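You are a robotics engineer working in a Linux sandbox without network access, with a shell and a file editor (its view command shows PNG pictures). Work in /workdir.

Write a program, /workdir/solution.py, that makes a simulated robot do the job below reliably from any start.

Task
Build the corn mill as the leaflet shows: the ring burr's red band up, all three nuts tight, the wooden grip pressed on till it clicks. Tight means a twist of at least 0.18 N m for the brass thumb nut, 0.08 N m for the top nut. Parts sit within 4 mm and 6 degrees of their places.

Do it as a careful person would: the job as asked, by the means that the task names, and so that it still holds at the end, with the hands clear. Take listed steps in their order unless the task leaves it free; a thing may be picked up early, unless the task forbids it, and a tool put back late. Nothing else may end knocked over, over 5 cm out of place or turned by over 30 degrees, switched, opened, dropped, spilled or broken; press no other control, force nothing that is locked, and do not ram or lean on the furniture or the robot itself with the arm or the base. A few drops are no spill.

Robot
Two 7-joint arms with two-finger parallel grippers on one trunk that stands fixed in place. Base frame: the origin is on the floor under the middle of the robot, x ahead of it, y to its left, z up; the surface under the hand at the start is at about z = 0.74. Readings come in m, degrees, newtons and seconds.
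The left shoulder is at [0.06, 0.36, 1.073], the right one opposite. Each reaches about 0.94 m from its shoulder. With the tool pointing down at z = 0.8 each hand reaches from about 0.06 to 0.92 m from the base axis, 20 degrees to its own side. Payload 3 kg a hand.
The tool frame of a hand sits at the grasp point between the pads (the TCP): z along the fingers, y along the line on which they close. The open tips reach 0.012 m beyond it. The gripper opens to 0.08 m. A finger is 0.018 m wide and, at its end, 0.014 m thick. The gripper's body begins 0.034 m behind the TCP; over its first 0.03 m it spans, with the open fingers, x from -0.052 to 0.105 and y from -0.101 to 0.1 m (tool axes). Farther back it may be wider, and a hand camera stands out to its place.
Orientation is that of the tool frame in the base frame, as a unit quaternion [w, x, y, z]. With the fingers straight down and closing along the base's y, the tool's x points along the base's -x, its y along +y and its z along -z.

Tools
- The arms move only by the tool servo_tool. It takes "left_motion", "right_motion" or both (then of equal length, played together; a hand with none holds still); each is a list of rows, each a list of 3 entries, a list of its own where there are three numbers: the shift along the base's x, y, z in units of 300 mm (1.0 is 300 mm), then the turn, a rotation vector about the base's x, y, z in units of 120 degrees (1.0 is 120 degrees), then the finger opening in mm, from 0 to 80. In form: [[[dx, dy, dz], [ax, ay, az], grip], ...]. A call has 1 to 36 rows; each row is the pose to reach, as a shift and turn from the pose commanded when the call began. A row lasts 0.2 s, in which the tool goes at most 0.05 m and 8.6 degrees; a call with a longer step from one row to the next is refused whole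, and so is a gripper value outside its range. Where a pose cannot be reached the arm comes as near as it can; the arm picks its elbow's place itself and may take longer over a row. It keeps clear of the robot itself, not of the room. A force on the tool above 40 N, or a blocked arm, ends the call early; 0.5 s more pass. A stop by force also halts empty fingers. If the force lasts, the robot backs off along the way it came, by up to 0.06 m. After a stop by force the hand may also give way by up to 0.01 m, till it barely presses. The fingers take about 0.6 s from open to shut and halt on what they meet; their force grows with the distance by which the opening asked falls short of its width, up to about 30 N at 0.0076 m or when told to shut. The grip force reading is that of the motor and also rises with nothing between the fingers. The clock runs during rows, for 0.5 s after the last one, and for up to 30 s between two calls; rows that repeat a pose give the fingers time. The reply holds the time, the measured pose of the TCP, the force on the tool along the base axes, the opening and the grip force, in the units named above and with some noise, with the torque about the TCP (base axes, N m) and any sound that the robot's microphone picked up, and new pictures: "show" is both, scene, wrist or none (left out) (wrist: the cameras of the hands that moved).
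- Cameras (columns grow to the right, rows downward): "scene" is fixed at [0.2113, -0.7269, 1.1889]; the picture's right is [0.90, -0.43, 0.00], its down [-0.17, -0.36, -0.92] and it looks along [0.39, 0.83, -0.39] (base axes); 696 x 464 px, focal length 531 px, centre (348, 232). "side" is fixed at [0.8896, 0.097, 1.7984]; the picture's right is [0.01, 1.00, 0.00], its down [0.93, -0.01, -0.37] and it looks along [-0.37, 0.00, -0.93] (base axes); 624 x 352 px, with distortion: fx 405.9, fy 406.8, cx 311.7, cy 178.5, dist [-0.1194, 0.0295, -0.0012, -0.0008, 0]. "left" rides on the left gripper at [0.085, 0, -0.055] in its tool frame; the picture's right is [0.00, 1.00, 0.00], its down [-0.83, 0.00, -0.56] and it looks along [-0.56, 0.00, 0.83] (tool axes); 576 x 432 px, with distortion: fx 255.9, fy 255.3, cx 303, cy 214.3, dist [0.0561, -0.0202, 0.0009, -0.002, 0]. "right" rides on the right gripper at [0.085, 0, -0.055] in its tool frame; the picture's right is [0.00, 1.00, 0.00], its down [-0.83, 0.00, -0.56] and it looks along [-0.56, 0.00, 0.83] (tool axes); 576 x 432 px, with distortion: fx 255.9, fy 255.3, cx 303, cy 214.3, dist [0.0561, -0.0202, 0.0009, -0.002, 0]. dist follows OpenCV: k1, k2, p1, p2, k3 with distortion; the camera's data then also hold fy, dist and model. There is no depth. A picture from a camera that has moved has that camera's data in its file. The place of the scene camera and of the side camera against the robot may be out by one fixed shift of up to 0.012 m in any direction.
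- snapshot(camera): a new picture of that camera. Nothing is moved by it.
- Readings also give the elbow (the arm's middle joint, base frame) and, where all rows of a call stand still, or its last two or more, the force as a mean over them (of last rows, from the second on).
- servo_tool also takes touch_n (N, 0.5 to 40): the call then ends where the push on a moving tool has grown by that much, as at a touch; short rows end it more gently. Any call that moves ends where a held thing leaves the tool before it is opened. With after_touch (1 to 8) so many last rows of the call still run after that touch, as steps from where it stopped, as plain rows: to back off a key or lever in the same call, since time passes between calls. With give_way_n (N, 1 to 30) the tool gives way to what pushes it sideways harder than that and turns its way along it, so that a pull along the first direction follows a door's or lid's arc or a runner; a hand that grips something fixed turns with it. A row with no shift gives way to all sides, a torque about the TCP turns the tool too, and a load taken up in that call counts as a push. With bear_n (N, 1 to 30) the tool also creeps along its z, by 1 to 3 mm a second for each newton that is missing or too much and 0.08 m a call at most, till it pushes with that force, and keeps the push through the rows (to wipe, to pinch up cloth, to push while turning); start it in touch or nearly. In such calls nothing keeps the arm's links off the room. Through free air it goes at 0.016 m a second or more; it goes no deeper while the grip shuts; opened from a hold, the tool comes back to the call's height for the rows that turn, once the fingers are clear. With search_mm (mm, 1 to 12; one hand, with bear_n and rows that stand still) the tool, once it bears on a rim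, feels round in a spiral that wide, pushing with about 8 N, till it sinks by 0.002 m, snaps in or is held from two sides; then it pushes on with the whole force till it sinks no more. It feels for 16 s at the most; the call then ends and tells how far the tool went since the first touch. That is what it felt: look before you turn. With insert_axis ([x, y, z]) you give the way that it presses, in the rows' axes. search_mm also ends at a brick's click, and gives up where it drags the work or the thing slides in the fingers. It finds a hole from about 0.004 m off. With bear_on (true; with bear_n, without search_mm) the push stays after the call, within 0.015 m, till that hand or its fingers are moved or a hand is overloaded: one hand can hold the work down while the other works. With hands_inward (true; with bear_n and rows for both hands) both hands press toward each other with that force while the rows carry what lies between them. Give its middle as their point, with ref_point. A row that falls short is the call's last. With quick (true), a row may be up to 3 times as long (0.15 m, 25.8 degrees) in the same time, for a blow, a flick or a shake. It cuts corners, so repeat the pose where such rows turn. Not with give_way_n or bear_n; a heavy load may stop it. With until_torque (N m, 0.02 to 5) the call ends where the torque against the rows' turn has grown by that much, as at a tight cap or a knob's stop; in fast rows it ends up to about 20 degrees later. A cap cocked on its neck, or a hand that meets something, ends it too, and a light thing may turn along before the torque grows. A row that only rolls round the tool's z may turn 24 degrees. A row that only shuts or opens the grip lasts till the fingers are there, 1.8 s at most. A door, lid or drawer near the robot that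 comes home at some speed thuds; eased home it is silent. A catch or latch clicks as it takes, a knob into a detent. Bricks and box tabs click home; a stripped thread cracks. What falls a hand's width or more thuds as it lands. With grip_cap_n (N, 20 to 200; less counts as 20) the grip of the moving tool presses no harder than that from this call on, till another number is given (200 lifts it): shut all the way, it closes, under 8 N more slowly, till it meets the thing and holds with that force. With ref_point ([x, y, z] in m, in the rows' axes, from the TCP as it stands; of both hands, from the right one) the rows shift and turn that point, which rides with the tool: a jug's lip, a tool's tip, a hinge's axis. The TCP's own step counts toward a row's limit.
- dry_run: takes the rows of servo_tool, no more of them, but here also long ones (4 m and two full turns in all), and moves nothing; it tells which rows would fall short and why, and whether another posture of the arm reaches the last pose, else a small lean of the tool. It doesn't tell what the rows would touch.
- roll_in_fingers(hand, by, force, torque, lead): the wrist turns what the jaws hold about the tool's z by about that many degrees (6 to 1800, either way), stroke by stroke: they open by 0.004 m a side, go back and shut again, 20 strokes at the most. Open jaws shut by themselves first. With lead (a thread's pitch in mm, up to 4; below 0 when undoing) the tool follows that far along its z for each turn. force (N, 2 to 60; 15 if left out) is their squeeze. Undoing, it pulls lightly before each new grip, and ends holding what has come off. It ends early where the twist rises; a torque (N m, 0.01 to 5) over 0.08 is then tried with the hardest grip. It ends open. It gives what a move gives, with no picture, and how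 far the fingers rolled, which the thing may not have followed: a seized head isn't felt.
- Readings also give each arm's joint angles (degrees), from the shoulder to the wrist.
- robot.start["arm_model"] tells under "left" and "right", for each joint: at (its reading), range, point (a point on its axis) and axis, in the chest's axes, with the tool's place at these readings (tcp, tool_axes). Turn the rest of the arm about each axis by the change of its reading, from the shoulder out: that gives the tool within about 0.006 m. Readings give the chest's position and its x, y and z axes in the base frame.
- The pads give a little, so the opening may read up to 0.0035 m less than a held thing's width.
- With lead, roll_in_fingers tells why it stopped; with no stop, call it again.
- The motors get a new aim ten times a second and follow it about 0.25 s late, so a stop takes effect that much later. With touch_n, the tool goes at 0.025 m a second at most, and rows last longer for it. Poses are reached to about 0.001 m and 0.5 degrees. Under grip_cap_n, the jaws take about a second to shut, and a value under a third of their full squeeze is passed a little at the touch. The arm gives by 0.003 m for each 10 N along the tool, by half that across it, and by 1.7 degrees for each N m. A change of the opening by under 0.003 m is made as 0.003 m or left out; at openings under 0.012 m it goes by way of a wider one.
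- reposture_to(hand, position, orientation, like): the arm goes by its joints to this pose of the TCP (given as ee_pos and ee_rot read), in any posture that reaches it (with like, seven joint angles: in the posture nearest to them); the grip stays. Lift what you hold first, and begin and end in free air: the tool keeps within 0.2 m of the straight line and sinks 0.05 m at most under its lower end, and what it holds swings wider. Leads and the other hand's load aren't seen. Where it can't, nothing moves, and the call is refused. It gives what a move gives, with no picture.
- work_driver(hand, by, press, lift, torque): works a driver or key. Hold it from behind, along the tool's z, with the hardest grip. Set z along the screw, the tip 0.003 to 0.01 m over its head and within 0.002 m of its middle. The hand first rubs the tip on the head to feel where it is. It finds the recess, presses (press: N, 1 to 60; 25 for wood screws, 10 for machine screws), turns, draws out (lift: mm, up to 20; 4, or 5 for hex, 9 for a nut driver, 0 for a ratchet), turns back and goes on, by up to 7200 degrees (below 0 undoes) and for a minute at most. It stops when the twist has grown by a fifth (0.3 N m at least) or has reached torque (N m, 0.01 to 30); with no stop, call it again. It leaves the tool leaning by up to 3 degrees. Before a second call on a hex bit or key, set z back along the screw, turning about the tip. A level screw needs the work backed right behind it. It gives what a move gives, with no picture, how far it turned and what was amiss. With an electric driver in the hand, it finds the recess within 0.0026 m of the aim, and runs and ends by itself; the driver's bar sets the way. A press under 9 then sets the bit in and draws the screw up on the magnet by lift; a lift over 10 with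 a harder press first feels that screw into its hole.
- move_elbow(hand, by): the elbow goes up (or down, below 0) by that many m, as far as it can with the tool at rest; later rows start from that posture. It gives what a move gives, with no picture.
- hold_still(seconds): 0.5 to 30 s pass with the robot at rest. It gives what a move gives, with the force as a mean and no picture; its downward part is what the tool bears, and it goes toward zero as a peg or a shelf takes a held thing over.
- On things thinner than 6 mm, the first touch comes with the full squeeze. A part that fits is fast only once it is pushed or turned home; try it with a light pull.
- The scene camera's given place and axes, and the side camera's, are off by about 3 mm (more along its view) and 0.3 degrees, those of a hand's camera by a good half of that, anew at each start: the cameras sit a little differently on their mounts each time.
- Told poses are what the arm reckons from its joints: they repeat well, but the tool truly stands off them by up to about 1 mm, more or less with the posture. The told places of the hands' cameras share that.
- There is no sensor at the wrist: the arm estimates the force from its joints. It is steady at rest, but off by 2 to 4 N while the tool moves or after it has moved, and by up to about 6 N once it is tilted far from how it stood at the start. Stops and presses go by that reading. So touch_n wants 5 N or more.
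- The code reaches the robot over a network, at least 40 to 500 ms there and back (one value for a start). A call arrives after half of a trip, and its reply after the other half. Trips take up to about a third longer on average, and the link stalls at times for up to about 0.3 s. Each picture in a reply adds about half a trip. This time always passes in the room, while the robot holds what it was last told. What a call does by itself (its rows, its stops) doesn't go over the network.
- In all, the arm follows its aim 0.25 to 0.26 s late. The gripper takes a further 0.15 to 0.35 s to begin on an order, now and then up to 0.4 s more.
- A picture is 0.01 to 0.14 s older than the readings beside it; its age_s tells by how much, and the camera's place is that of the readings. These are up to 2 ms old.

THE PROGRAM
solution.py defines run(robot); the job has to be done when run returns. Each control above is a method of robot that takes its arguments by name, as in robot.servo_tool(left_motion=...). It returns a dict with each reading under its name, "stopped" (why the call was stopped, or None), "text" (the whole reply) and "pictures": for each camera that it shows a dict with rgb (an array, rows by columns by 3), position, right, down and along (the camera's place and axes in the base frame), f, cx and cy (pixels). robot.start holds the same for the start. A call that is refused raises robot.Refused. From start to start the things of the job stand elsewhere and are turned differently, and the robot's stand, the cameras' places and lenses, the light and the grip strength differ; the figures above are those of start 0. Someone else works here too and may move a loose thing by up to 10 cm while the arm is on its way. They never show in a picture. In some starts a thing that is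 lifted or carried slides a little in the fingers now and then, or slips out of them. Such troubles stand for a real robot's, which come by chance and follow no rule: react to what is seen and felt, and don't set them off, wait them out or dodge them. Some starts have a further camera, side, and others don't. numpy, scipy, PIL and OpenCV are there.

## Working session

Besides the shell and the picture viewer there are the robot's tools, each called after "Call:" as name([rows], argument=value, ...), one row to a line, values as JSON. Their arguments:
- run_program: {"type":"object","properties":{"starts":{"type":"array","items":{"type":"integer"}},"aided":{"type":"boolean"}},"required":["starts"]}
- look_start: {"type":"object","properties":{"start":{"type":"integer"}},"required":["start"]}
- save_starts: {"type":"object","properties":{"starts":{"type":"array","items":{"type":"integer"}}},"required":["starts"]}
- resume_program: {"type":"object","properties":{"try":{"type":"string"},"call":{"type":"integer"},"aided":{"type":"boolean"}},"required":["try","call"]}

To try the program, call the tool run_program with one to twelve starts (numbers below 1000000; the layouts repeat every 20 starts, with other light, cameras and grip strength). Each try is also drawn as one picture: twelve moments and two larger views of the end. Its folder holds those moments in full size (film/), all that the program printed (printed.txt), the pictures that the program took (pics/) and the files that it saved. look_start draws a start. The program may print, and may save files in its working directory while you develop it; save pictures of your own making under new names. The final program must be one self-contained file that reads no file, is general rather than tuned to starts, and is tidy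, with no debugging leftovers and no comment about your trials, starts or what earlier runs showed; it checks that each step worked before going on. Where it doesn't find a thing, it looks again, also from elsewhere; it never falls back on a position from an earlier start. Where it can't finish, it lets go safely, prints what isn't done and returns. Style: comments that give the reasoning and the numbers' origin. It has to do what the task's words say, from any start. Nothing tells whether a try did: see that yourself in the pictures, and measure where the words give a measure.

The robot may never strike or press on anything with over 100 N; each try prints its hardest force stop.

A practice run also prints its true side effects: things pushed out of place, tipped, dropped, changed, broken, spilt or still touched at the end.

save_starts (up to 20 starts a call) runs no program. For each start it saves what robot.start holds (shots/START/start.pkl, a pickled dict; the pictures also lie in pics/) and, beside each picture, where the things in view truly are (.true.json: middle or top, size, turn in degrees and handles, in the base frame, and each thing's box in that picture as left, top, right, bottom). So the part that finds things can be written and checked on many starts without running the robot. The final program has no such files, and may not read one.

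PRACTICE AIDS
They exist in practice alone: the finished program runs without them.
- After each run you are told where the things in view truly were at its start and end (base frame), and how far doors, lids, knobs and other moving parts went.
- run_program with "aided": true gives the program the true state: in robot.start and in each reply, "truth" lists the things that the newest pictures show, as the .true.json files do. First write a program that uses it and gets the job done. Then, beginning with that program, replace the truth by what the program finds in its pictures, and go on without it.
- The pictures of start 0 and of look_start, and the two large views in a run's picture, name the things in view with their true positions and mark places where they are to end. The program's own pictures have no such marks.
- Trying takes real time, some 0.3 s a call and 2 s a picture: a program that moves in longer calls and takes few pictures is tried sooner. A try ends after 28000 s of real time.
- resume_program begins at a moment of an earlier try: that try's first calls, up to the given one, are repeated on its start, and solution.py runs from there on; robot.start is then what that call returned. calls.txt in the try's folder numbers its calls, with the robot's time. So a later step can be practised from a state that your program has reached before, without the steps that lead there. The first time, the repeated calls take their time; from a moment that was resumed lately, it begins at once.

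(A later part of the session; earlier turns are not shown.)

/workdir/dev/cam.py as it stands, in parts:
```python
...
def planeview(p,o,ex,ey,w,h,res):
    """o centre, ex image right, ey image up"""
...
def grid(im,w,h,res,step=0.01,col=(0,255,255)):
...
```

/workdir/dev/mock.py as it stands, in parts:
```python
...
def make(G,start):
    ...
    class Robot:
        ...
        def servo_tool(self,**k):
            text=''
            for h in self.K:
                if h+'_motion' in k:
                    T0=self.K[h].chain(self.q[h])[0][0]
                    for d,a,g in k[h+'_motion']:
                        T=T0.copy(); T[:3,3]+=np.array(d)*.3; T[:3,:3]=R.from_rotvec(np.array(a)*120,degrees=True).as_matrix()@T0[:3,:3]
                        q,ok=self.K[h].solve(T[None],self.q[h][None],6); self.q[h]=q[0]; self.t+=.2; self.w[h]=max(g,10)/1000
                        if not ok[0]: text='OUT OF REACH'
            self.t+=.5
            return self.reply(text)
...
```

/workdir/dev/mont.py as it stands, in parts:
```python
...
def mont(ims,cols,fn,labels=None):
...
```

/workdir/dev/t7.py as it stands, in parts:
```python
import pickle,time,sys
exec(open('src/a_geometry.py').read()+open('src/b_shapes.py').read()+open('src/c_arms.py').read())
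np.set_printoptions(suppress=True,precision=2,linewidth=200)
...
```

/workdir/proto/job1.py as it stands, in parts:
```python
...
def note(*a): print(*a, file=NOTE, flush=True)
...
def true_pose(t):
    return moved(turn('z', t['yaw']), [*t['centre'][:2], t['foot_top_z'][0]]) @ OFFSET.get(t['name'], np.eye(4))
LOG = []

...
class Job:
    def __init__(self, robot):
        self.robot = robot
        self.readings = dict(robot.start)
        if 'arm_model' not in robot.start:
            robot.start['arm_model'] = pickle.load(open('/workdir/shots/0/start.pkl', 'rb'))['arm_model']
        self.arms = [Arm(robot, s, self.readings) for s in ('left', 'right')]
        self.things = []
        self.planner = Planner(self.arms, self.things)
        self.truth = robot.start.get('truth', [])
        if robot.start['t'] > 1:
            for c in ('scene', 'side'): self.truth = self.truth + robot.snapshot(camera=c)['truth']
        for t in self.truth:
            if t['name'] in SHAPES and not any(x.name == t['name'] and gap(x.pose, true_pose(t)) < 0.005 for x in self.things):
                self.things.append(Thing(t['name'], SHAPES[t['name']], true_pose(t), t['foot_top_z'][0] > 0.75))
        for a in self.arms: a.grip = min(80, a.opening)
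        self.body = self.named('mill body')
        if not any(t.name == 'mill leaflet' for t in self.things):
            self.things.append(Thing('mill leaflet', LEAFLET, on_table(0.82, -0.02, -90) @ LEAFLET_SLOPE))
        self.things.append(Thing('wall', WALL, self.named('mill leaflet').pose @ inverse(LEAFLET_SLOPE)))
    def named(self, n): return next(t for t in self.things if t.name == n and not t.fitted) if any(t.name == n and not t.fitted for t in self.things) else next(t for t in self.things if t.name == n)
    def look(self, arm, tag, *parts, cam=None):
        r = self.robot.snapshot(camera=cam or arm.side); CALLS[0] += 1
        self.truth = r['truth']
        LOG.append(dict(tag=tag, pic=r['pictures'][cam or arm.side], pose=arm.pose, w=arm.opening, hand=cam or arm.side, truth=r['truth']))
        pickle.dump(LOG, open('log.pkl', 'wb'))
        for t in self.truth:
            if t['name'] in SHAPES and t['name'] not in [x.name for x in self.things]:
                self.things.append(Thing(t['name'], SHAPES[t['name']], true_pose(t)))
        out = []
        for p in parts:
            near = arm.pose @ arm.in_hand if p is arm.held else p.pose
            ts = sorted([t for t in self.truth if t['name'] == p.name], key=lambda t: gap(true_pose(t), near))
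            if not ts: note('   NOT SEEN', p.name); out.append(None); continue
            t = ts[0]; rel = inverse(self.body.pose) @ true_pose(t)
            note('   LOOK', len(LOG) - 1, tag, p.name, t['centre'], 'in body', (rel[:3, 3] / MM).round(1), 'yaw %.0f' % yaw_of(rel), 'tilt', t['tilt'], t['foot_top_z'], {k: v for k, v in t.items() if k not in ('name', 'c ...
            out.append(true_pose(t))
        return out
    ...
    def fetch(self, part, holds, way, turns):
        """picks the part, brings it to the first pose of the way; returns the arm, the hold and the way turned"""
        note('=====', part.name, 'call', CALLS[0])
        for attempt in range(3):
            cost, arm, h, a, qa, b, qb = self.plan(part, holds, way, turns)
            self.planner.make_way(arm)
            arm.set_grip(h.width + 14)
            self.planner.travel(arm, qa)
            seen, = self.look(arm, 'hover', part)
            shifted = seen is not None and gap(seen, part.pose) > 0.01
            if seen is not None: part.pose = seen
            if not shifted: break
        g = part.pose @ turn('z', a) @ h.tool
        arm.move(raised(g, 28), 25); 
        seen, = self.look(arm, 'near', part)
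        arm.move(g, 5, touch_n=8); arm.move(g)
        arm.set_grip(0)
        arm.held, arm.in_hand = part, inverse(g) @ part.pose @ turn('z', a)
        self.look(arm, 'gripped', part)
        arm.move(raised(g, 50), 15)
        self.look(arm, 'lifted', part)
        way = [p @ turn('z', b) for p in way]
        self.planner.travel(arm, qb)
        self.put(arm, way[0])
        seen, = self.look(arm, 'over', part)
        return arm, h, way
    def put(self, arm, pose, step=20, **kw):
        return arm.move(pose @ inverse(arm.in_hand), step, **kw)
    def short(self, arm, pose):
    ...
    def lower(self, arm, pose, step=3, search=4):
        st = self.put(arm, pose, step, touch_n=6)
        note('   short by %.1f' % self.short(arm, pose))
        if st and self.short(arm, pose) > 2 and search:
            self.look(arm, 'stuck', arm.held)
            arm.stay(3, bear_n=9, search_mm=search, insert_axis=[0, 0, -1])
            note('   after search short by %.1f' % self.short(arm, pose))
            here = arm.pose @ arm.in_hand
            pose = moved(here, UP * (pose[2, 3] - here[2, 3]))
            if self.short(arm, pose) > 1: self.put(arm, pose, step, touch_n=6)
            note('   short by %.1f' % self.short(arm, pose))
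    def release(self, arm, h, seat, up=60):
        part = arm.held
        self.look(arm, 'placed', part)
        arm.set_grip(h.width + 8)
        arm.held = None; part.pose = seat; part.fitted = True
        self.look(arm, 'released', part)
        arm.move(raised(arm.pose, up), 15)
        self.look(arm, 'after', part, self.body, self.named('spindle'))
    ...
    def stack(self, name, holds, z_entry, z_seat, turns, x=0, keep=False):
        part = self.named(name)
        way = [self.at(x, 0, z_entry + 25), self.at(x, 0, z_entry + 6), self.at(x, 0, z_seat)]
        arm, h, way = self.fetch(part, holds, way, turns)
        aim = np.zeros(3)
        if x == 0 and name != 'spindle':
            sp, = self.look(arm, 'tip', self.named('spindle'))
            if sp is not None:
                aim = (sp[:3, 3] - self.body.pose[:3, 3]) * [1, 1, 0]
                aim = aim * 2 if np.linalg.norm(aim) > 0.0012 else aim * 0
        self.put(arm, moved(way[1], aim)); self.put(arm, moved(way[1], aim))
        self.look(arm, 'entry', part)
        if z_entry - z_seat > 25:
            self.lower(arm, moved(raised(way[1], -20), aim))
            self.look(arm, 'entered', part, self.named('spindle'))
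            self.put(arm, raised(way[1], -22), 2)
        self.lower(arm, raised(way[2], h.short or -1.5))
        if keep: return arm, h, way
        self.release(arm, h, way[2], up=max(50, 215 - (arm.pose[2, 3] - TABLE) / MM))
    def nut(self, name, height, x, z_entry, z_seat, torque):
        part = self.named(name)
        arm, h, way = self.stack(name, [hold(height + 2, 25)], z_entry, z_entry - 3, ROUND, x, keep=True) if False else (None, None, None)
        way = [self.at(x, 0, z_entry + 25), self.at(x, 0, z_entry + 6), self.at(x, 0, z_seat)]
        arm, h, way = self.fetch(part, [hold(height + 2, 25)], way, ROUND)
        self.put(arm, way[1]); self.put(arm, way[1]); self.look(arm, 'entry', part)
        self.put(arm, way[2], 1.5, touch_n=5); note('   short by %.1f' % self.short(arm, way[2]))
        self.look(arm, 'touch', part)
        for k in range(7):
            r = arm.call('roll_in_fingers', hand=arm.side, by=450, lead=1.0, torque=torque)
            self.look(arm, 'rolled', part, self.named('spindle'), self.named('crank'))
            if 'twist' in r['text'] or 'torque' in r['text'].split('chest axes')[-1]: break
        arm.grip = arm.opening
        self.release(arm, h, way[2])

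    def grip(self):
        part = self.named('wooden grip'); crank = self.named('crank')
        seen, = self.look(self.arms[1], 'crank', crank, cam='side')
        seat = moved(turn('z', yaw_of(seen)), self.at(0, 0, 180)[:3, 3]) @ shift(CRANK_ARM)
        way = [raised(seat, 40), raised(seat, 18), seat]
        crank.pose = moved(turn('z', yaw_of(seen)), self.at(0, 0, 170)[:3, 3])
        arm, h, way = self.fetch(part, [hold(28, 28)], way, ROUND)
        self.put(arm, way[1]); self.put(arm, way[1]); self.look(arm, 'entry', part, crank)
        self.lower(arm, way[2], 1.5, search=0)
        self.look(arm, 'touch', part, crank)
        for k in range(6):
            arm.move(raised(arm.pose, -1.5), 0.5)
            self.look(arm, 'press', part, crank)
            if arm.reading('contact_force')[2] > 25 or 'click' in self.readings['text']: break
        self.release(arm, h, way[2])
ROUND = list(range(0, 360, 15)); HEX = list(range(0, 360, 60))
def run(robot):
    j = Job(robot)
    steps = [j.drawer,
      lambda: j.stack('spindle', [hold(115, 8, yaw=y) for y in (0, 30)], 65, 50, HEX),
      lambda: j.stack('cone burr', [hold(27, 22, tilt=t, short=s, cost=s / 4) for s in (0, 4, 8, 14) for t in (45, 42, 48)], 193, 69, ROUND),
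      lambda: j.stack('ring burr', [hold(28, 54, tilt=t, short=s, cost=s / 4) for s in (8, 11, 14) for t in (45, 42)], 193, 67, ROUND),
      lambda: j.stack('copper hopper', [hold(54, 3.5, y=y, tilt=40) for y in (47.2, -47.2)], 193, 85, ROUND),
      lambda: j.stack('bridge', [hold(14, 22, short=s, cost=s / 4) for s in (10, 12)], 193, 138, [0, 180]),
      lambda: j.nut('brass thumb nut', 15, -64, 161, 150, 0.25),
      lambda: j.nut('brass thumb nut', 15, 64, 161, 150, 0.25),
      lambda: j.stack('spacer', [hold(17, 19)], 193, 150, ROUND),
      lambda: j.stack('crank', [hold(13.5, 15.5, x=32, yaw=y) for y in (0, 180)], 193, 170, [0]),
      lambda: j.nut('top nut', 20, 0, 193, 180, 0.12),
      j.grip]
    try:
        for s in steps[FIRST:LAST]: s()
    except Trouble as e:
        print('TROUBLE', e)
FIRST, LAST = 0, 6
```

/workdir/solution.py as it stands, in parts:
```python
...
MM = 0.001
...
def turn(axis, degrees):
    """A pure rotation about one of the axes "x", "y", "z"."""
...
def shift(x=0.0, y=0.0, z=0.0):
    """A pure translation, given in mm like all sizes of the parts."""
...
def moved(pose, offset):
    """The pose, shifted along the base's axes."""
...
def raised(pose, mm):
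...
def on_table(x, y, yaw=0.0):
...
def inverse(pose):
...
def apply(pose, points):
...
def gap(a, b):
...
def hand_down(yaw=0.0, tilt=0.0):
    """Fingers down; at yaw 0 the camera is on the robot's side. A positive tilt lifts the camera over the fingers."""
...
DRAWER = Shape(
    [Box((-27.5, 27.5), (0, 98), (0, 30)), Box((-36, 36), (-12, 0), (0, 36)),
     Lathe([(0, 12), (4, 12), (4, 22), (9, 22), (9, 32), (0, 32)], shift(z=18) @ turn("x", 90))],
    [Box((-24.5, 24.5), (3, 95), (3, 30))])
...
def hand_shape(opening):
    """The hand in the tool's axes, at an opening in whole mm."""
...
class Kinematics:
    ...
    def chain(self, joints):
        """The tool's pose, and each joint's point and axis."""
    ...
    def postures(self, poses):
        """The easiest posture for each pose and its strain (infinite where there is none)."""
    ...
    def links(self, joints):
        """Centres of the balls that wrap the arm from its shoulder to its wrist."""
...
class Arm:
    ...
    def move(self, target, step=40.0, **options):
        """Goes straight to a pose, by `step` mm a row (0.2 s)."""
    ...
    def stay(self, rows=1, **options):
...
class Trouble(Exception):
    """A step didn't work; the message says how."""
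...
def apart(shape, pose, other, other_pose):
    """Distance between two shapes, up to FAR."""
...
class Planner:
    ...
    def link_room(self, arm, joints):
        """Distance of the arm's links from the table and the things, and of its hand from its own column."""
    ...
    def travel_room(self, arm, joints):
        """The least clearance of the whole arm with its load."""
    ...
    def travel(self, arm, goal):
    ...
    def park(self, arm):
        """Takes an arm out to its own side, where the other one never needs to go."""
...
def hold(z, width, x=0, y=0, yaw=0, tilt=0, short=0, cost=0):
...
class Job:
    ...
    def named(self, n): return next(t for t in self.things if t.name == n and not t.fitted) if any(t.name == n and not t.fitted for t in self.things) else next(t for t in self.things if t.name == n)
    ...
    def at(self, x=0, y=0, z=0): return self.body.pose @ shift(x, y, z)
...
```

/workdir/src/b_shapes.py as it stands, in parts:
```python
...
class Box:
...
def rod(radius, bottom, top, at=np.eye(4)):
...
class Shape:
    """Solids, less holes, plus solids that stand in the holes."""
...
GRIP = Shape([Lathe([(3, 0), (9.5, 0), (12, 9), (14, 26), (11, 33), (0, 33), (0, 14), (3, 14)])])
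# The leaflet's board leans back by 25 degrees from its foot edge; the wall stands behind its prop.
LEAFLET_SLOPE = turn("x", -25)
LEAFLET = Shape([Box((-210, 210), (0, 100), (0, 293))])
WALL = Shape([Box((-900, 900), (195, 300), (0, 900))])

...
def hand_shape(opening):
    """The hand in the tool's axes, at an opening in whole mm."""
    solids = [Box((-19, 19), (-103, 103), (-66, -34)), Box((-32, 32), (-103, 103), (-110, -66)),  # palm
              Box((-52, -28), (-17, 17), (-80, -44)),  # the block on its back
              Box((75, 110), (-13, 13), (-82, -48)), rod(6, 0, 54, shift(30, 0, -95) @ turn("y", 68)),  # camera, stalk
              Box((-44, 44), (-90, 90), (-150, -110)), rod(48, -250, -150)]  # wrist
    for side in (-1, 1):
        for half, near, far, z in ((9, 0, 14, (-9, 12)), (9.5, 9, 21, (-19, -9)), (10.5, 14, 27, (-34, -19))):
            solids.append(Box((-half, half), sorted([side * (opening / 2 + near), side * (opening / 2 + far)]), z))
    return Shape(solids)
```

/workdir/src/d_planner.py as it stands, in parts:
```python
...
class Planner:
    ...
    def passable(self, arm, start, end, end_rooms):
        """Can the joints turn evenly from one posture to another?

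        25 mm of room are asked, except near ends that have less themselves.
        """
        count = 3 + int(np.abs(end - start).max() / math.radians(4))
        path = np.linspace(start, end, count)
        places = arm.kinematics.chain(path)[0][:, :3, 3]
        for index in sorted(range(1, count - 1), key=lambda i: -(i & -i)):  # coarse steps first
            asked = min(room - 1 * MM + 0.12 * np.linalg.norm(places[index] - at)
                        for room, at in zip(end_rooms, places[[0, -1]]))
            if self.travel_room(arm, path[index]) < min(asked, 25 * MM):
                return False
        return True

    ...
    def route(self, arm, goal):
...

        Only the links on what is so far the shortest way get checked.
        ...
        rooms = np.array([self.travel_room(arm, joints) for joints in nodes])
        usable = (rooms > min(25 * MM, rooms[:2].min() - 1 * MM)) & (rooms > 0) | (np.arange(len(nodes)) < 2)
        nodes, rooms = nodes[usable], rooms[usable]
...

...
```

```bash
cd /workdir; df -h . | tail -1; du -sh runs/008_start0; cat > dev/t8.py <<'E'
import sys,types,os; sys.path.insert(0,'dev'); import mock
m=types.ModuleType('sol'); sys.modules['sol']=m; G=m.__dict__; src=open('solution.py').read(); os.chdir('/tmp/mock'); exec(compile(src,'/workdir/solution.py','exec'),G)
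globals().update(G)
for s in range(20):
    j=Job(mock.make(G,s)); d=j.named('meal drawer')
    def worst(shape,poses,skip):
        r=[(min(apart(shape,p,t.shape,t.pose) for p in poses)/MM,t.name) for t in j.things if t not in skip]
        return [(n[:9],round(x)) for x,n in sorted(r) if x<8]
    way=[j.at(0,y,15) for y in (-160,-140,-115)]
    out=[]
    for y,yaw,t in ((25,90,-15),(25,90,-10),(25,-90,15),(40,-90,15)):
        h=hold(22,55,y=y,yaw=yaw,tilt=t)
        out.append(worst(hand_shape(66),[p@h.tool for p in [j.at(0,-165,60),way[0],j.at(0,-72-y,15)]]+[j.at(0,-72-y-57,15)@h.tool],[d]))
    print(s,worst(DRAWER,way,[d,j.body]),'|',*out)
E
python3 dev/t8.py
```

```text
/dev/vda        252G  1.8G   80G   3% /
128M	runs/008_start0
0 [] | [('mill body', 2)] [('mill body', 0)] [('mill body', 2)] [('mill body', 2)]
1 [('crank', 5)] | [('mill body', 2)] [('mill body', 0)] [('mill body', 2)] [('mill body', 2)]
2 [('brass thu', 4)] | [('mill body', 2)] [('mill body', 0)] [('mill body', 2)] [('mill body', 2)]
3 [('spacer', 1)] | [('mill body', 2), ('spacer', 3)] [('mill body', 0), ('spacer', 4)] [('mill body', 2), ('spacer', 3)] [('mill body', 2), ('spacer', 7)]
4 [] | [('mill body', 2)] [('mill body', 0)] [('mill body', 2)] [('mill body', 2)]
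5 [] | [('mill body', 2)] [('mill body', 0)] [('mill body', 2)] [('mill body', 2)]
6 [] | [('mill body', 2)] [('mill body', 0)] [('mill body', 2)] [('mill body', 2)]
7 [('wooden gr', 3)] | [('wooden gr', -3), ('mill body', 2)] [('wooden gr', -4), ('mill body', 0)] [('wooden gr', -3), ('mill body', 2)] [('wooden gr', 2), ('mill body', 2)]
8 [('crank', -6)] | [('mill body', 2), ('crank', 5)] [('mill body', 0), ('crank', 4)] [('mill body', 2), ('crank', 5)] [('mill body', 2)]
9 [('peg block', -3)] | [('spindle', -14), ('mill body', 2)] [('spindle', -10), ('mill body', 0)] [('spindle', -14), ('mill body', 2)] [('spindle', -14), ('mill body', 2)]
10 [] | [('mill body', 2)] [('mill body', 0)] [('mill body', 2)] [('mill body', 2)]
11 [] | [('mill body', 2)] [('mill body', 0)] [('mill body', 2)] [('mill body', 2)]
12 [] | [('mill body', 2)] [('mill body', 0)] [('mill body', 2)] [('mill body', 2)]
13 [] | [('mill body', 2)] [('mill body', 0)] [('mill body', 2)] [('mill body', 2)]
14 [] | [('mill body', 2)] [('mill body', 0)] [('mill body', 2)] [('mill body', 2)]
15 [('top nut', -5)] | [('mill body', 2)] [('mill body', 0)] [('mill body', 2)] [('mill body', 2)]
16 [('crank', -4)] | [('mill body', 2)] [('mill body', 0)] [('mill body', 2)] [('mill body', 2)]
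17 [] | [('mill body', 2)] [('mill body', 0)] [('mill body', 2)] [('mill body', 2)]
18 [('top nut', -4)] | [('mill body', 2)] [('mill body', 0)] [('mill body', 2)] [('mill body', 2)]
19 [('brass thu', 0)] | [('mill body', 2)] [('mill body', 0)] [('mill body', 2)] [('mill body', 2)]
```

```bash
cd /workdir; python3 - <<'E'
s=open('src/b_shapes.py').read()
a=s.index("    solids = [Box((-19, 19)"); b=s.index("    for side in (-1, 1):\n        for half")
s=s[:a]+'''    solids = [Box((-19.5, 19.5), (-103, 103), (-105, -34)), Box((-32, 32), (-45, 45), (-110, -66)),  # palm
              Box((-52, -28), (-17, 17), (-80, -44)),  # the block on its back
              Box((75, 110), (-13, 13), (-82, -48)), rod(6, 0, 54, shift(30, 0, -95) @ turn("y", 68)),  # camera, stalk
              Box((-30, 30), (-90, 90), (-150, -110)), rod(46, -250, -110)]  # wrist
'''+s[b:]
open('src/b_shapes.py','w').write(s)
s=open('proto/job1.py').read()
s=s.replace("""        LOG.append(dict(tag=tag, pic=r['pictures'][cam or arm.side], pose=arm.pose, w=arm.opening, hand=cam or arm.side, truth=r['truth']))
        pickle.dump(LOG, open('log.pkl', 'wb'))
""","""        pic = dict(r['pictures'][cam or arm.side] or {})
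        if pic: pic['png'] = cv2.imencode('.png', pic.pop('rgb'))[1]
        LOG.append(0)
        with open('log.pkl', 'ab') as f: pickle.dump(dict(tag=tag, pic=pic, pose=arm.pose, w=arm.opening, hand=cam or arm.side, truth=r['truth'], held=arm.held and arm.held.name, in_hand=arm.in_hand, parts=[p.name for p in parts], guess=[(t.name, t.pose) for t in self.things]), f)
""")
# fewer looks, slips corrected from truth
s=s.replace("        self.look(arm, 'gripped', part)\n","")
s=s.replace("        self.look(arm, 'released', part)\n        arm.move(raised(arm.pose, up), 15)","        arm.move(raised(arm.pose, up), 15)")
s=s.replace("""        self.look(arm, 'lifted', part)
        way = [p @ turn('z', b) for p in way]
        self.planner.travel(arm, qb)
        self.put(arm, way[0])
        seen, = self.look(arm, 'over', part)
""","""        self.check(arm, 'lifted', h)
        way = [p @ turn('z', b) for p in way]
        try: self.planner.travel(arm, qb)
        except Trouble:
            self.check(arm, 'stopped', h); raise
        self.put(arm, way[0])
        self.check(arm, 'over', h)
""")
s=s.replace("    def put(self","""    def check(self, arm, tag, h):
        part = arm.held
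        seen, = self.look(arm, tag, part)
        if abs(arm.opening - h.width) > 3:
            note('LOST', part.name, arm.opening); arm.held = None
            arm.stay(8)
            for c in ('scene', 'side'):
                try: self.look(arm, 'lost', part, cam=c)
                except Exception as e: note(e)
            raise Trouble('lost ' + part.name)
        if seen is not None:
            exp = arm.pose @ arm.in_hand
            t = [t for t in self.truth if t['name'] == part.name and gap(true_pose(t), seen) < 1e-6][0]
            mid = part.shape.middle * [1, 1, 1]
            d = np.array(t['centre']) - apply(exp, mid)
            if np.linalg.norm(d) > 0.0028 or t['tilt'] > 3:
                note('SLIDE', part.name, 'tool', (arm.pose[:3, :3].T @ d / MM).round(1), 'tilt', t['tilt'])
                arm.in_hand = inverse(arm.pose) @ moved(exp, d)
    def put(self""")
s=s.replace("            if seen is not None: part.pose = seen\n            if not shifted: break","            if shifted: note('MOVED at hover', part.name, gap(seen, part.pose))\n            if seen is not None: part.pose = seen\n            if not shifted: break")
s=s.replace("        seen, = self.look(arm, 'near', part)\n","        seen, = self.look(arm, 'near', part)\n        if seen is not None and gap(seen, part.pose) > 0.004:\n            note('MOVED at near', part.name, gap(seen, part.pose)); part.pose = seen; arm.move(raised(g, 70)); return self.fetch(part, holds, way, turns)\n")
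s=s.replace("""            sp, = self.look(arm, 'tip', self.named('spindle'))
            if sp is not None:
                aim = (sp[:3, 3] - self.body.pose[:3, 3]) * [1, 1, 0]
                aim = aim * 2 if np.linalg.norm(aim) > 0.0012 else aim * 0
""","            pass\n")
s=s.replace("            self.look(arm, 'entered', part, self.named('spindle'))\n            self.put(arm, raised(way[1], -22), 2)\n","            self.put(arm, raised(way[2], h.short + 14), 8, touch_n=6) if z_entry - z_seat > 50 else 0\n            self.look(arm, 'entered', part)\n")
s=s.replace("self.short(arm, pose) > 2 and search","self.short(arm, pose) > 3.8 and search")
s=s.replace("193, 85, ROUND","193, 87, ROUND").replace("193, 69, ROUND","193, 68, ROUND")
s=s.replace("        for k in range(7):\n","        for k in range(7 if name == 'top nut' else 0):\n")
s=s.replace("""        self.release(arm, h, way[2])
    def grip""","""        self.release(arm, h, way[2])
    def survey(self):
        for x, y, z, yaw, tilt in ((0.45, 0.28, 1.12, 0, 40), (0.62, 0.17, 1.14, 0, 30), (0.6, 0.17, 1.14, 0, -5)):
            for arm, sign in zip(self.arms, (1, -1)):
                if tilt < 0 and sign > 0: continue
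                cam = moved(hand_down(yaw, tilt), [x, y * sign, z + 0.04])
                pose = cam @ shift(-85, 0, 55)
                if tilt < 0: pose = moved(hand_down(0, -5), [0.6, -0.12, 1.12])
                other = self.arms[sign > 0]
                if tilt != 40: self.planner.park(other)
                self.planner.travel(arm, arm.kinematics.postures([pose])[0][0])
                self.look(arm, 'survey')
    def grip""")
s=s.replace("""    try:
        for s in steps[FIRST:LAST]: s()
    except Trouble as e:
        print('TROUBLE', e)""","""    j.survey()
    for s in steps[FIRST:LAST]:
        try: s()
        except Trouble as e:
            print('TROUBLE', e); note('TROUBLE', e)
            if 'no plan' not in str(e) and 'lost' not in str(e): break
            if 'spindle' in str(e) or 'bridge' in str(e) or 'crank' in str(e) or 'spacer' in str(e): break""")
s=s.replace("seen, = self.look(self.arms[1], 'crank', crank, cam='side')","seen, = self.look(next(a for a in self.arms if abs(a.pose[1, 3]) < 0.5), 'crank', crank)\n        if seen is None: seen = crank.pose")
open('proto/job1.py','w').write(s)
E
cat src/[abcd]_*.py proto/job1.py | sed 's/^FIRST, LAST = 0, 6/FIRST, LAST = 0, 12/' > solution.py; sed -i 's/self.w\[h\]=max(g,10)\/1000/self.w[h]=(g if g>0 else G["WIDTH"][0])\/1000/' dev/mock.py; sed -i "s/        arm.set_grip(0)/        WIDTH[0] = h.width; arm.set_grip(0)/; s/^LOG = \[\]/LOG = []; WIDTH = [0]/" proto/job1.py; cat src/[abcd]_*.py proto/job1.py | sed 's/^FIRST, LAST = 0, 6/FIRST, LAST = 0, 12/' > solution.py
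(python3 dev/mock.py 2 3 4 5 6 7 8 9 10 > /tmp/m1.txt 2>&1 &) ; python3 dev/mock.py 12 13 14 15 16 17 18 19 > /tmp/m2.txt 2>&1; sleep 30; cat /tmp/m1.txt /tmp/m2.txt; grep NOROUTE /tmp/mock/*/notes.txt
```

```text
Traceback (most recent call last):
  File "/workdir/dev/mock.py", line 40, in <module>
    t=time.time(); r=make(G,st); G['run'](r); print(st,'sim',round(r.t),'cpu',round(time.time()-t))
                                 ~~~~~~~~^^^
  File "/workdir/solution.py", line 896, in run
    j.survey()
    ^^^^^^^^
AttributeError: 'Job' object has no attribute 'survey'
Traceback (most recent call last):
  File "/workdir/dev/mock.py", line 40, in <module>
    t=time.time(); r=make(G,st); G['run'](r); print(st,'sim',round(r.t),'cpu',round(time.time()-t))
                                 ~~~~~~~~^^^
  File "/workdir/solution.py", line 896, in run
    j.survey()
    ^^^^^^^^
AttributeError: 'Job' object has no attribute 'survey'
/tmp/mock/15/notes.txt:NOROUTE [ 32.  25.  11. 102.  -6.  53. -42.] [0.5515 0.0678 0.9555] 0.039999999999999994 0.3684071087109075 0.015795252451289533
/tmp/mock/15/notes.txt:NOROUTE [ 30.  21.  -2. 135.   1.  24.  64.] [ 0.5108 -0.1176  0.8135] 0.039999999999999994 0.42362914836949295 0.006023046390265949
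```

```bash
cd /workdir; python3 - <<'E'
s=open('proto/job1.py').read()
s=s.replace("""    def grip(self):""","""    def survey(self):
        for x, y, z, yaw, tilt in ((0.45, 0.28, 1.12, 0, 40), (0.62, 0.17, 1.14, 0, 30), (0.6, 0.17, 1.14, 0, -5)):
            for arm, sign in zip(self.arms, (1, -1)):
                if tilt < 0 and sign > 0: continue
                cam = moved(hand_down(yaw, tilt), [x, y * sign, z + 0.06])
                pose = cam @ shift(-85, 0, 55)
                if tilt < 0: pose = moved(hand_down(0, -5), [0.6, -0.12, 1.12])
                other = self.arms[sign > 0]
                if tilt != 40: self.planner.park(other)
                self.planner.travel(arm, arm.kinematics.postures([pose])[0][0])
                self.look(arm, 'survey')
    def grip(self):""")
open('proto/job1.py','w').write(s)
s=open('src/d_planner.py').read()
s=s.replace("asked = min(room - 1 * MM + 0.12 *","asked = min(0.7 * room + 0.08 *")
s=s.replace("usable = (rooms > min(25 * MM, rooms[:2].min() - 1 * MM)) & (rooms > 0) | (np.arange(len(nodes)) < 2)","usable = (rooms > np.clip(0.7 * rooms[:2].min(), 0, 25 * MM)) | (np.arange(len(nodes)) < 2)")
open('src/d_planner.py','w').write(s)
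E
cat src/[abcd]_*.py proto/job1.py | sed 's/^FIRST, LAST = 0, 6/FIRST, LAST = 0, 12/' > solution.py; rm -rf /tmp/mock/*
(python3 dev/mock.py 2 3 4 5 6 7 8 9 10 > /tmp/m1.txt 2>&1 &) ; python3 dev/mock.py 12 13 14 15 16 17 18 19 > /tmp/m2.txt 2>&1; sleep 30; cat /tmp/m1.txt /tmp/m2.txt; grep NOROUTE /tmp/mock/*/notes.txt
```

```text
Traceback (most recent call last):
  File "/workdir/dev/mock.py", line 40, in <module>
    t=time.time(); r=make(G,st); G['run'](r); print(st,'sim',round(r.t),'cpu',round(time.time()-t))
                                 ~~~~~~~~^^^
  File "/workdir/solution.py", line 907, in run
    j.survey()
    ~~~~~~~~^^
  File "/workdir/solution.py", line 873, in survey
    if tilt != 40: self.planner.park(other)
                   ~~~~~~~~~~~~~~~~~^^^^^^^
  File "/workdir/solution.py", line 579, in park
    self.travel(arm, arm.kinematics.postures([pose])[0][0])
    ~~~~~~~~~~~^^^^^^^^^^^^^^^^^^^^^^^^^^^^^^^^^^^^^^^^^^^^
  File "/workdir/solution.py", line 565, in travel
    raise Trouble(f"no free way for the {arm.side} arm")
sol.Trouble: no free way for the right arm
TROUBLE no plan for cone burr
TROUBLE no plan for spacer
12 sim 248 cpu 24
TROUBLE no plan for bridge
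13 sim 191 cpu 26
Traceback (most recent call last):
  File "/workdir/dev/mock.py", line 40, in <module>
    t=time.time(); r=make(G,st); G['run'](r); print(st,'sim',round(r.t),'cpu',round(time.time()-t))
                                 ~~~~~~~~^^^
  File "/workdir/solution.py", line 907, in run
    j.survey()
    ~~~~~~~~^^
  File "/workdir/solution.py", line 874, in survey
    self.planner.travel(arm, arm.kinematics.postures([pose])[0][0])
    ~~~~~~~~~~~~~~~~~~~^^^^^^^^^^^^^^^^^^^^^^^^^^^^^^^^^^^^^^^^^^^^
  File "/workdir/solution.py", line 565, in travel
    raise Trouble(f"no free way for the {arm.side} arm")
sol.Trouble: no free way for the right arm
/tmp/mock/14/notes.txt:NOROUTE [-53. -26.  -1. 133.  -1.  73.  -9.] [ 0.3  -0.7   1.15] 0.039999999999999994 0.3502200680813532 0.039999999999999994
/tmp/mock/14/notes.txt:NOROUTE [ 13.  42.   4.  49.   6. 118.  18.] [ 0.6661 -0.17    1.1099] 0.039999999999999994 0.4816650634033424 0.005998868076400599
/tmp/mock/2/notes.txt:NOROUTE [  6.   5.   2. 110.   5. 105.   8.] [ 0.4798 -0.28    1.0832] 0.039999999999999994 0.30000000000000004 0.035342751437931086
/tmp/mock/2/notes.txt:NOROUTE [-53. -26.  -1. 133.  -1.  73.  -9.] [ 0.3  -0.7   1.15] 0.039999999999999994 0.46737557095887 0.039999999999999994
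```

```bash
cd /workdir; cat > dev/t8.py <<'E'
import sys,types,os; sys.path.insert(0,'dev'); import mock
m=types.ModuleType('sol'); sys.modules['sol']=m; G=m.__dict__; src=open('solution.py').read(); os.chdir('/tmp/mock'); exec(compile(src,'/workdir/solution.py','exec'),G)
globals().update(G)
j=Job(mock.make(G,2)); arm=j.arms[1]
for q in np.linspace(np.radians([6,5,2,110,5,105,8]),np.radians([-53,-26,-1,133,-1,73,-9]),8):
    b=arm.kinematics.links(q)[0]; tool=arm.kinematics.chain(q)[0][0]
    print(j.planner.travel_room(arm,q),j.planner.link_room(arm,q),b[-1],[(t.name,apart(hand_shape(80),tool,t.shape,t.pose)) for t in j.things if apart(hand_shape(80),tool,t.shape,t.pose)<0.04])
print(j.named('wall').pose)
E
python3 dev/t8.py
```

```text
0.03357238121690023 0.039999999999999994 [ 0.548  -0.2922  1.2931] [('wall', np.float64(0.03357238121690023))]
0.01842500675755543 0.039999999999999994 [ 0.5303 -0.3671  1.3083] [('wall', np.float64(0.01842500675755543))]
0.019229425668638583 0.039999999999999994 [ 0.5009 -0.4351  1.3216] [('wall', np.float64(0.019229425668638583))]
0.035366276647251005 0.039999999999999994 [ 0.4618 -0.4945  1.3331] [('wall', np.float64(0.035366276647251005))]
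0.039999999999999994 0.039999999999999994 [ 0.415  -0.5439  1.3427] []
0.039999999999999994 0.039999999999999994 [ 0.3627 -0.5823  1.3503] []
0.039999999999999994 0.039999999999999994 [ 0.3073 -0.6095  1.356 ] []
0.039999999999999994 0.039999999999999994 [ 0.2511 -0.6256  1.3598] []
[[-0.309   0.9511  0.      0.6232]
 [-0.9511 -0.309   0.      0.0658]
 [ 0.     -0.      1.      0.74  ]
 [ 0.      0.      0.      1.    ]]
```

```bash
cd /workdir; cat > dev/t10.py <<'E'
import sys,pickle; sys.path.insert(0,'dev')
from mont import *; from cam import *
L=pickle.load(open('dev/layouts.pkl','rb')); ims=[]
for s in range(20):
    p=pickle.load(open('shots/%d/start.pkl'%s,'rb'))['pictures']; p=p.get('side',p['scene'])
    im=planeview(p,[0.65,0,0.74],[0,-1,0],[1,0,0],1.5,1.1,0.005)
    im=grid(np.clip(im*(130/max(1,np.median(im[60:160,80:220]))),0,255).astype(np.uint8),1.5,1.1,0.005,0.2)
    ims.append(im)
mont(ims,5,'v/a.png',list(range(20)))
print([(s,t[1][:2].tolist(),t[3]) for s in L for t in L[s] if t[0]=='mill leaflet'])
E
python3 dev/t10.py
```

```text
[(0, [0.875, 0.091], -89.0), (1, [0.764, 0.002], -85.0), (2, [0.715, 0.036], -108.0), (4, [0.745, 0.149], -84.0), (5, [0.736, 0.063], -89.0), (6, [0.766, -0.117], -85.0), (7, [0.873, 0.085], -91.0), (8, [0.689, -0.138], -96.0), (9, [0.759, 0.042], -91.0), (10, [0.742, -0.109], -90.0), (11, [0.753, -0.156], -87.0), (12, [0.831, -0.109], -96.0), (14, [0.741, -0.023], -91.0), (15, [0.847, -0.033], -90.0), (16, [0.715, 0.056], -87.0), (17, [0.755, 0.032], -89.0), (18, [0.768, -0.021], -93.0), (19, [0.816, 0.119], -85.0)]
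```

View /workdir/v/a.png

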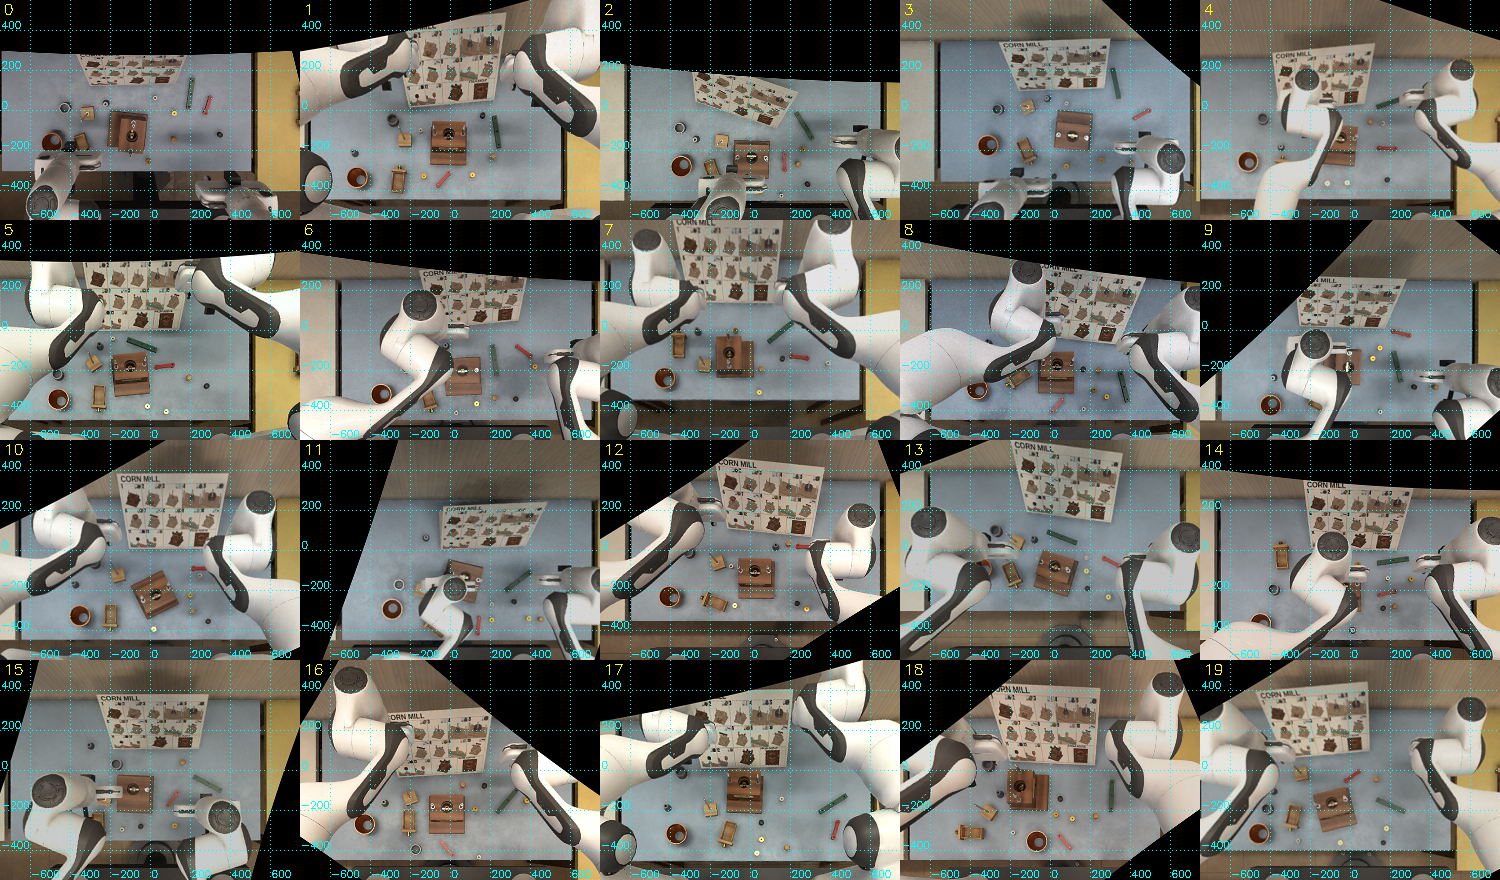

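```bash
cd /workdir
python3 - <<'E'
s=open('src/b_shapes.py').read()
s=s.replace("WALL = Shape([Box((-900, 900), (195, 300), (0, 900))])","WALL = Shape([Box((0, 100), (-900, 900), (0, 900))])").replace("from its foot edge; the wall stands behind its prop.","from its foot edge.")
open('src/b_shapes.py','w').write(s)
s=open('proto/job1.py').read()
s=s.replace("self.named('mill leaflet').pose @ inverse(LEAFLET_SLOPE)))","on_table(self.named('mill leaflet').pose[0, 3] + 0.22, 0)))").replace("on_table(0.82, -0.02, -90)","on_table(0.80, -0.02, -93)")
s=s.replace("(0.62, 0.17, 1.14, 0, 30)","(0.58, 0.17, 1.14, 0, 25)")
open('proto/job1.py','w').write(s)
E
cat src/[abcd]_*.py proto/job1.py | sed 's/^FIRST, LAST = 0, 6/FIRST, LAST = 0, 12/' > solution.py; rm -rf /tmp/mock/*
(python3 dev/mock.py 2 3 4 5 6 7 8 9  > /tmp/m1.txt 2>&1 &) ; python3 dev/mock.py 10 13 14 15 16 17 18 19 > /tmp/m2.txt 2>&1; sleep 45; cat /tmp/m1.txt /tmp/m2.txt; grep NOROUTE /tmp/mock/*/notes.txt
```

```text
TROUBLE no plan for crank
2 sim 296 cpu 47
3 sim 411 cpu 46
4 sim 386 cpu 67
TROUBLE no plan for bridge
5 sim 184 cpu 32
TROUBLE no plan for bridge
6 sim 189 cpu 31
7 sim 399 cpu 66
TROUBLE no plan for top nut
8 sim 364 cpu 70
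9 sim 411 cpu 62
TROUBLE no plan for meal drawer
10 sim 346 cpu 59
TROUBLE no plan for bridge
13 sim 191 cpu 34
TROUBLE no plan for bridge
14 sim 199 cpu 41
15 sim 403 cpu 55
TROUBLE no free way for the right arm
16 sim 229 cpu 41
17 sim 386 cpu 64
18 sim 406 cpu 70
19 sim 403 cpu 64
/tmp/mock/16/notes.txt:NOROUTE [ 44.  17. -10. 145.   9.  19. -63.] [ 0.449 -0.12   0.807] 0.039999999999999994 0.39753418210566294 0.00943838555107758
/tmp/mock/16/notes.txt:NOROUTE [ 40.  16.   9. 118.  -4.  46. -38.] [0.4435 0.084  0.943 ] 0.039999999999999994 0.2683556485350105 0.025006108604805736
```

```bash
cd /workdir; sed -i "/j.nut('brass thumb nut', 15, 64, 161/d" proto/job1.py; cat src/[abcd]_*.py proto/job1.py | sed 's/^FIRST, LAST = 0, 6/FIRST, LAST = 0, 12/' > solution.py; python3 dev/mock.py 11
```

```text
11 sim 360 cpu 35
```

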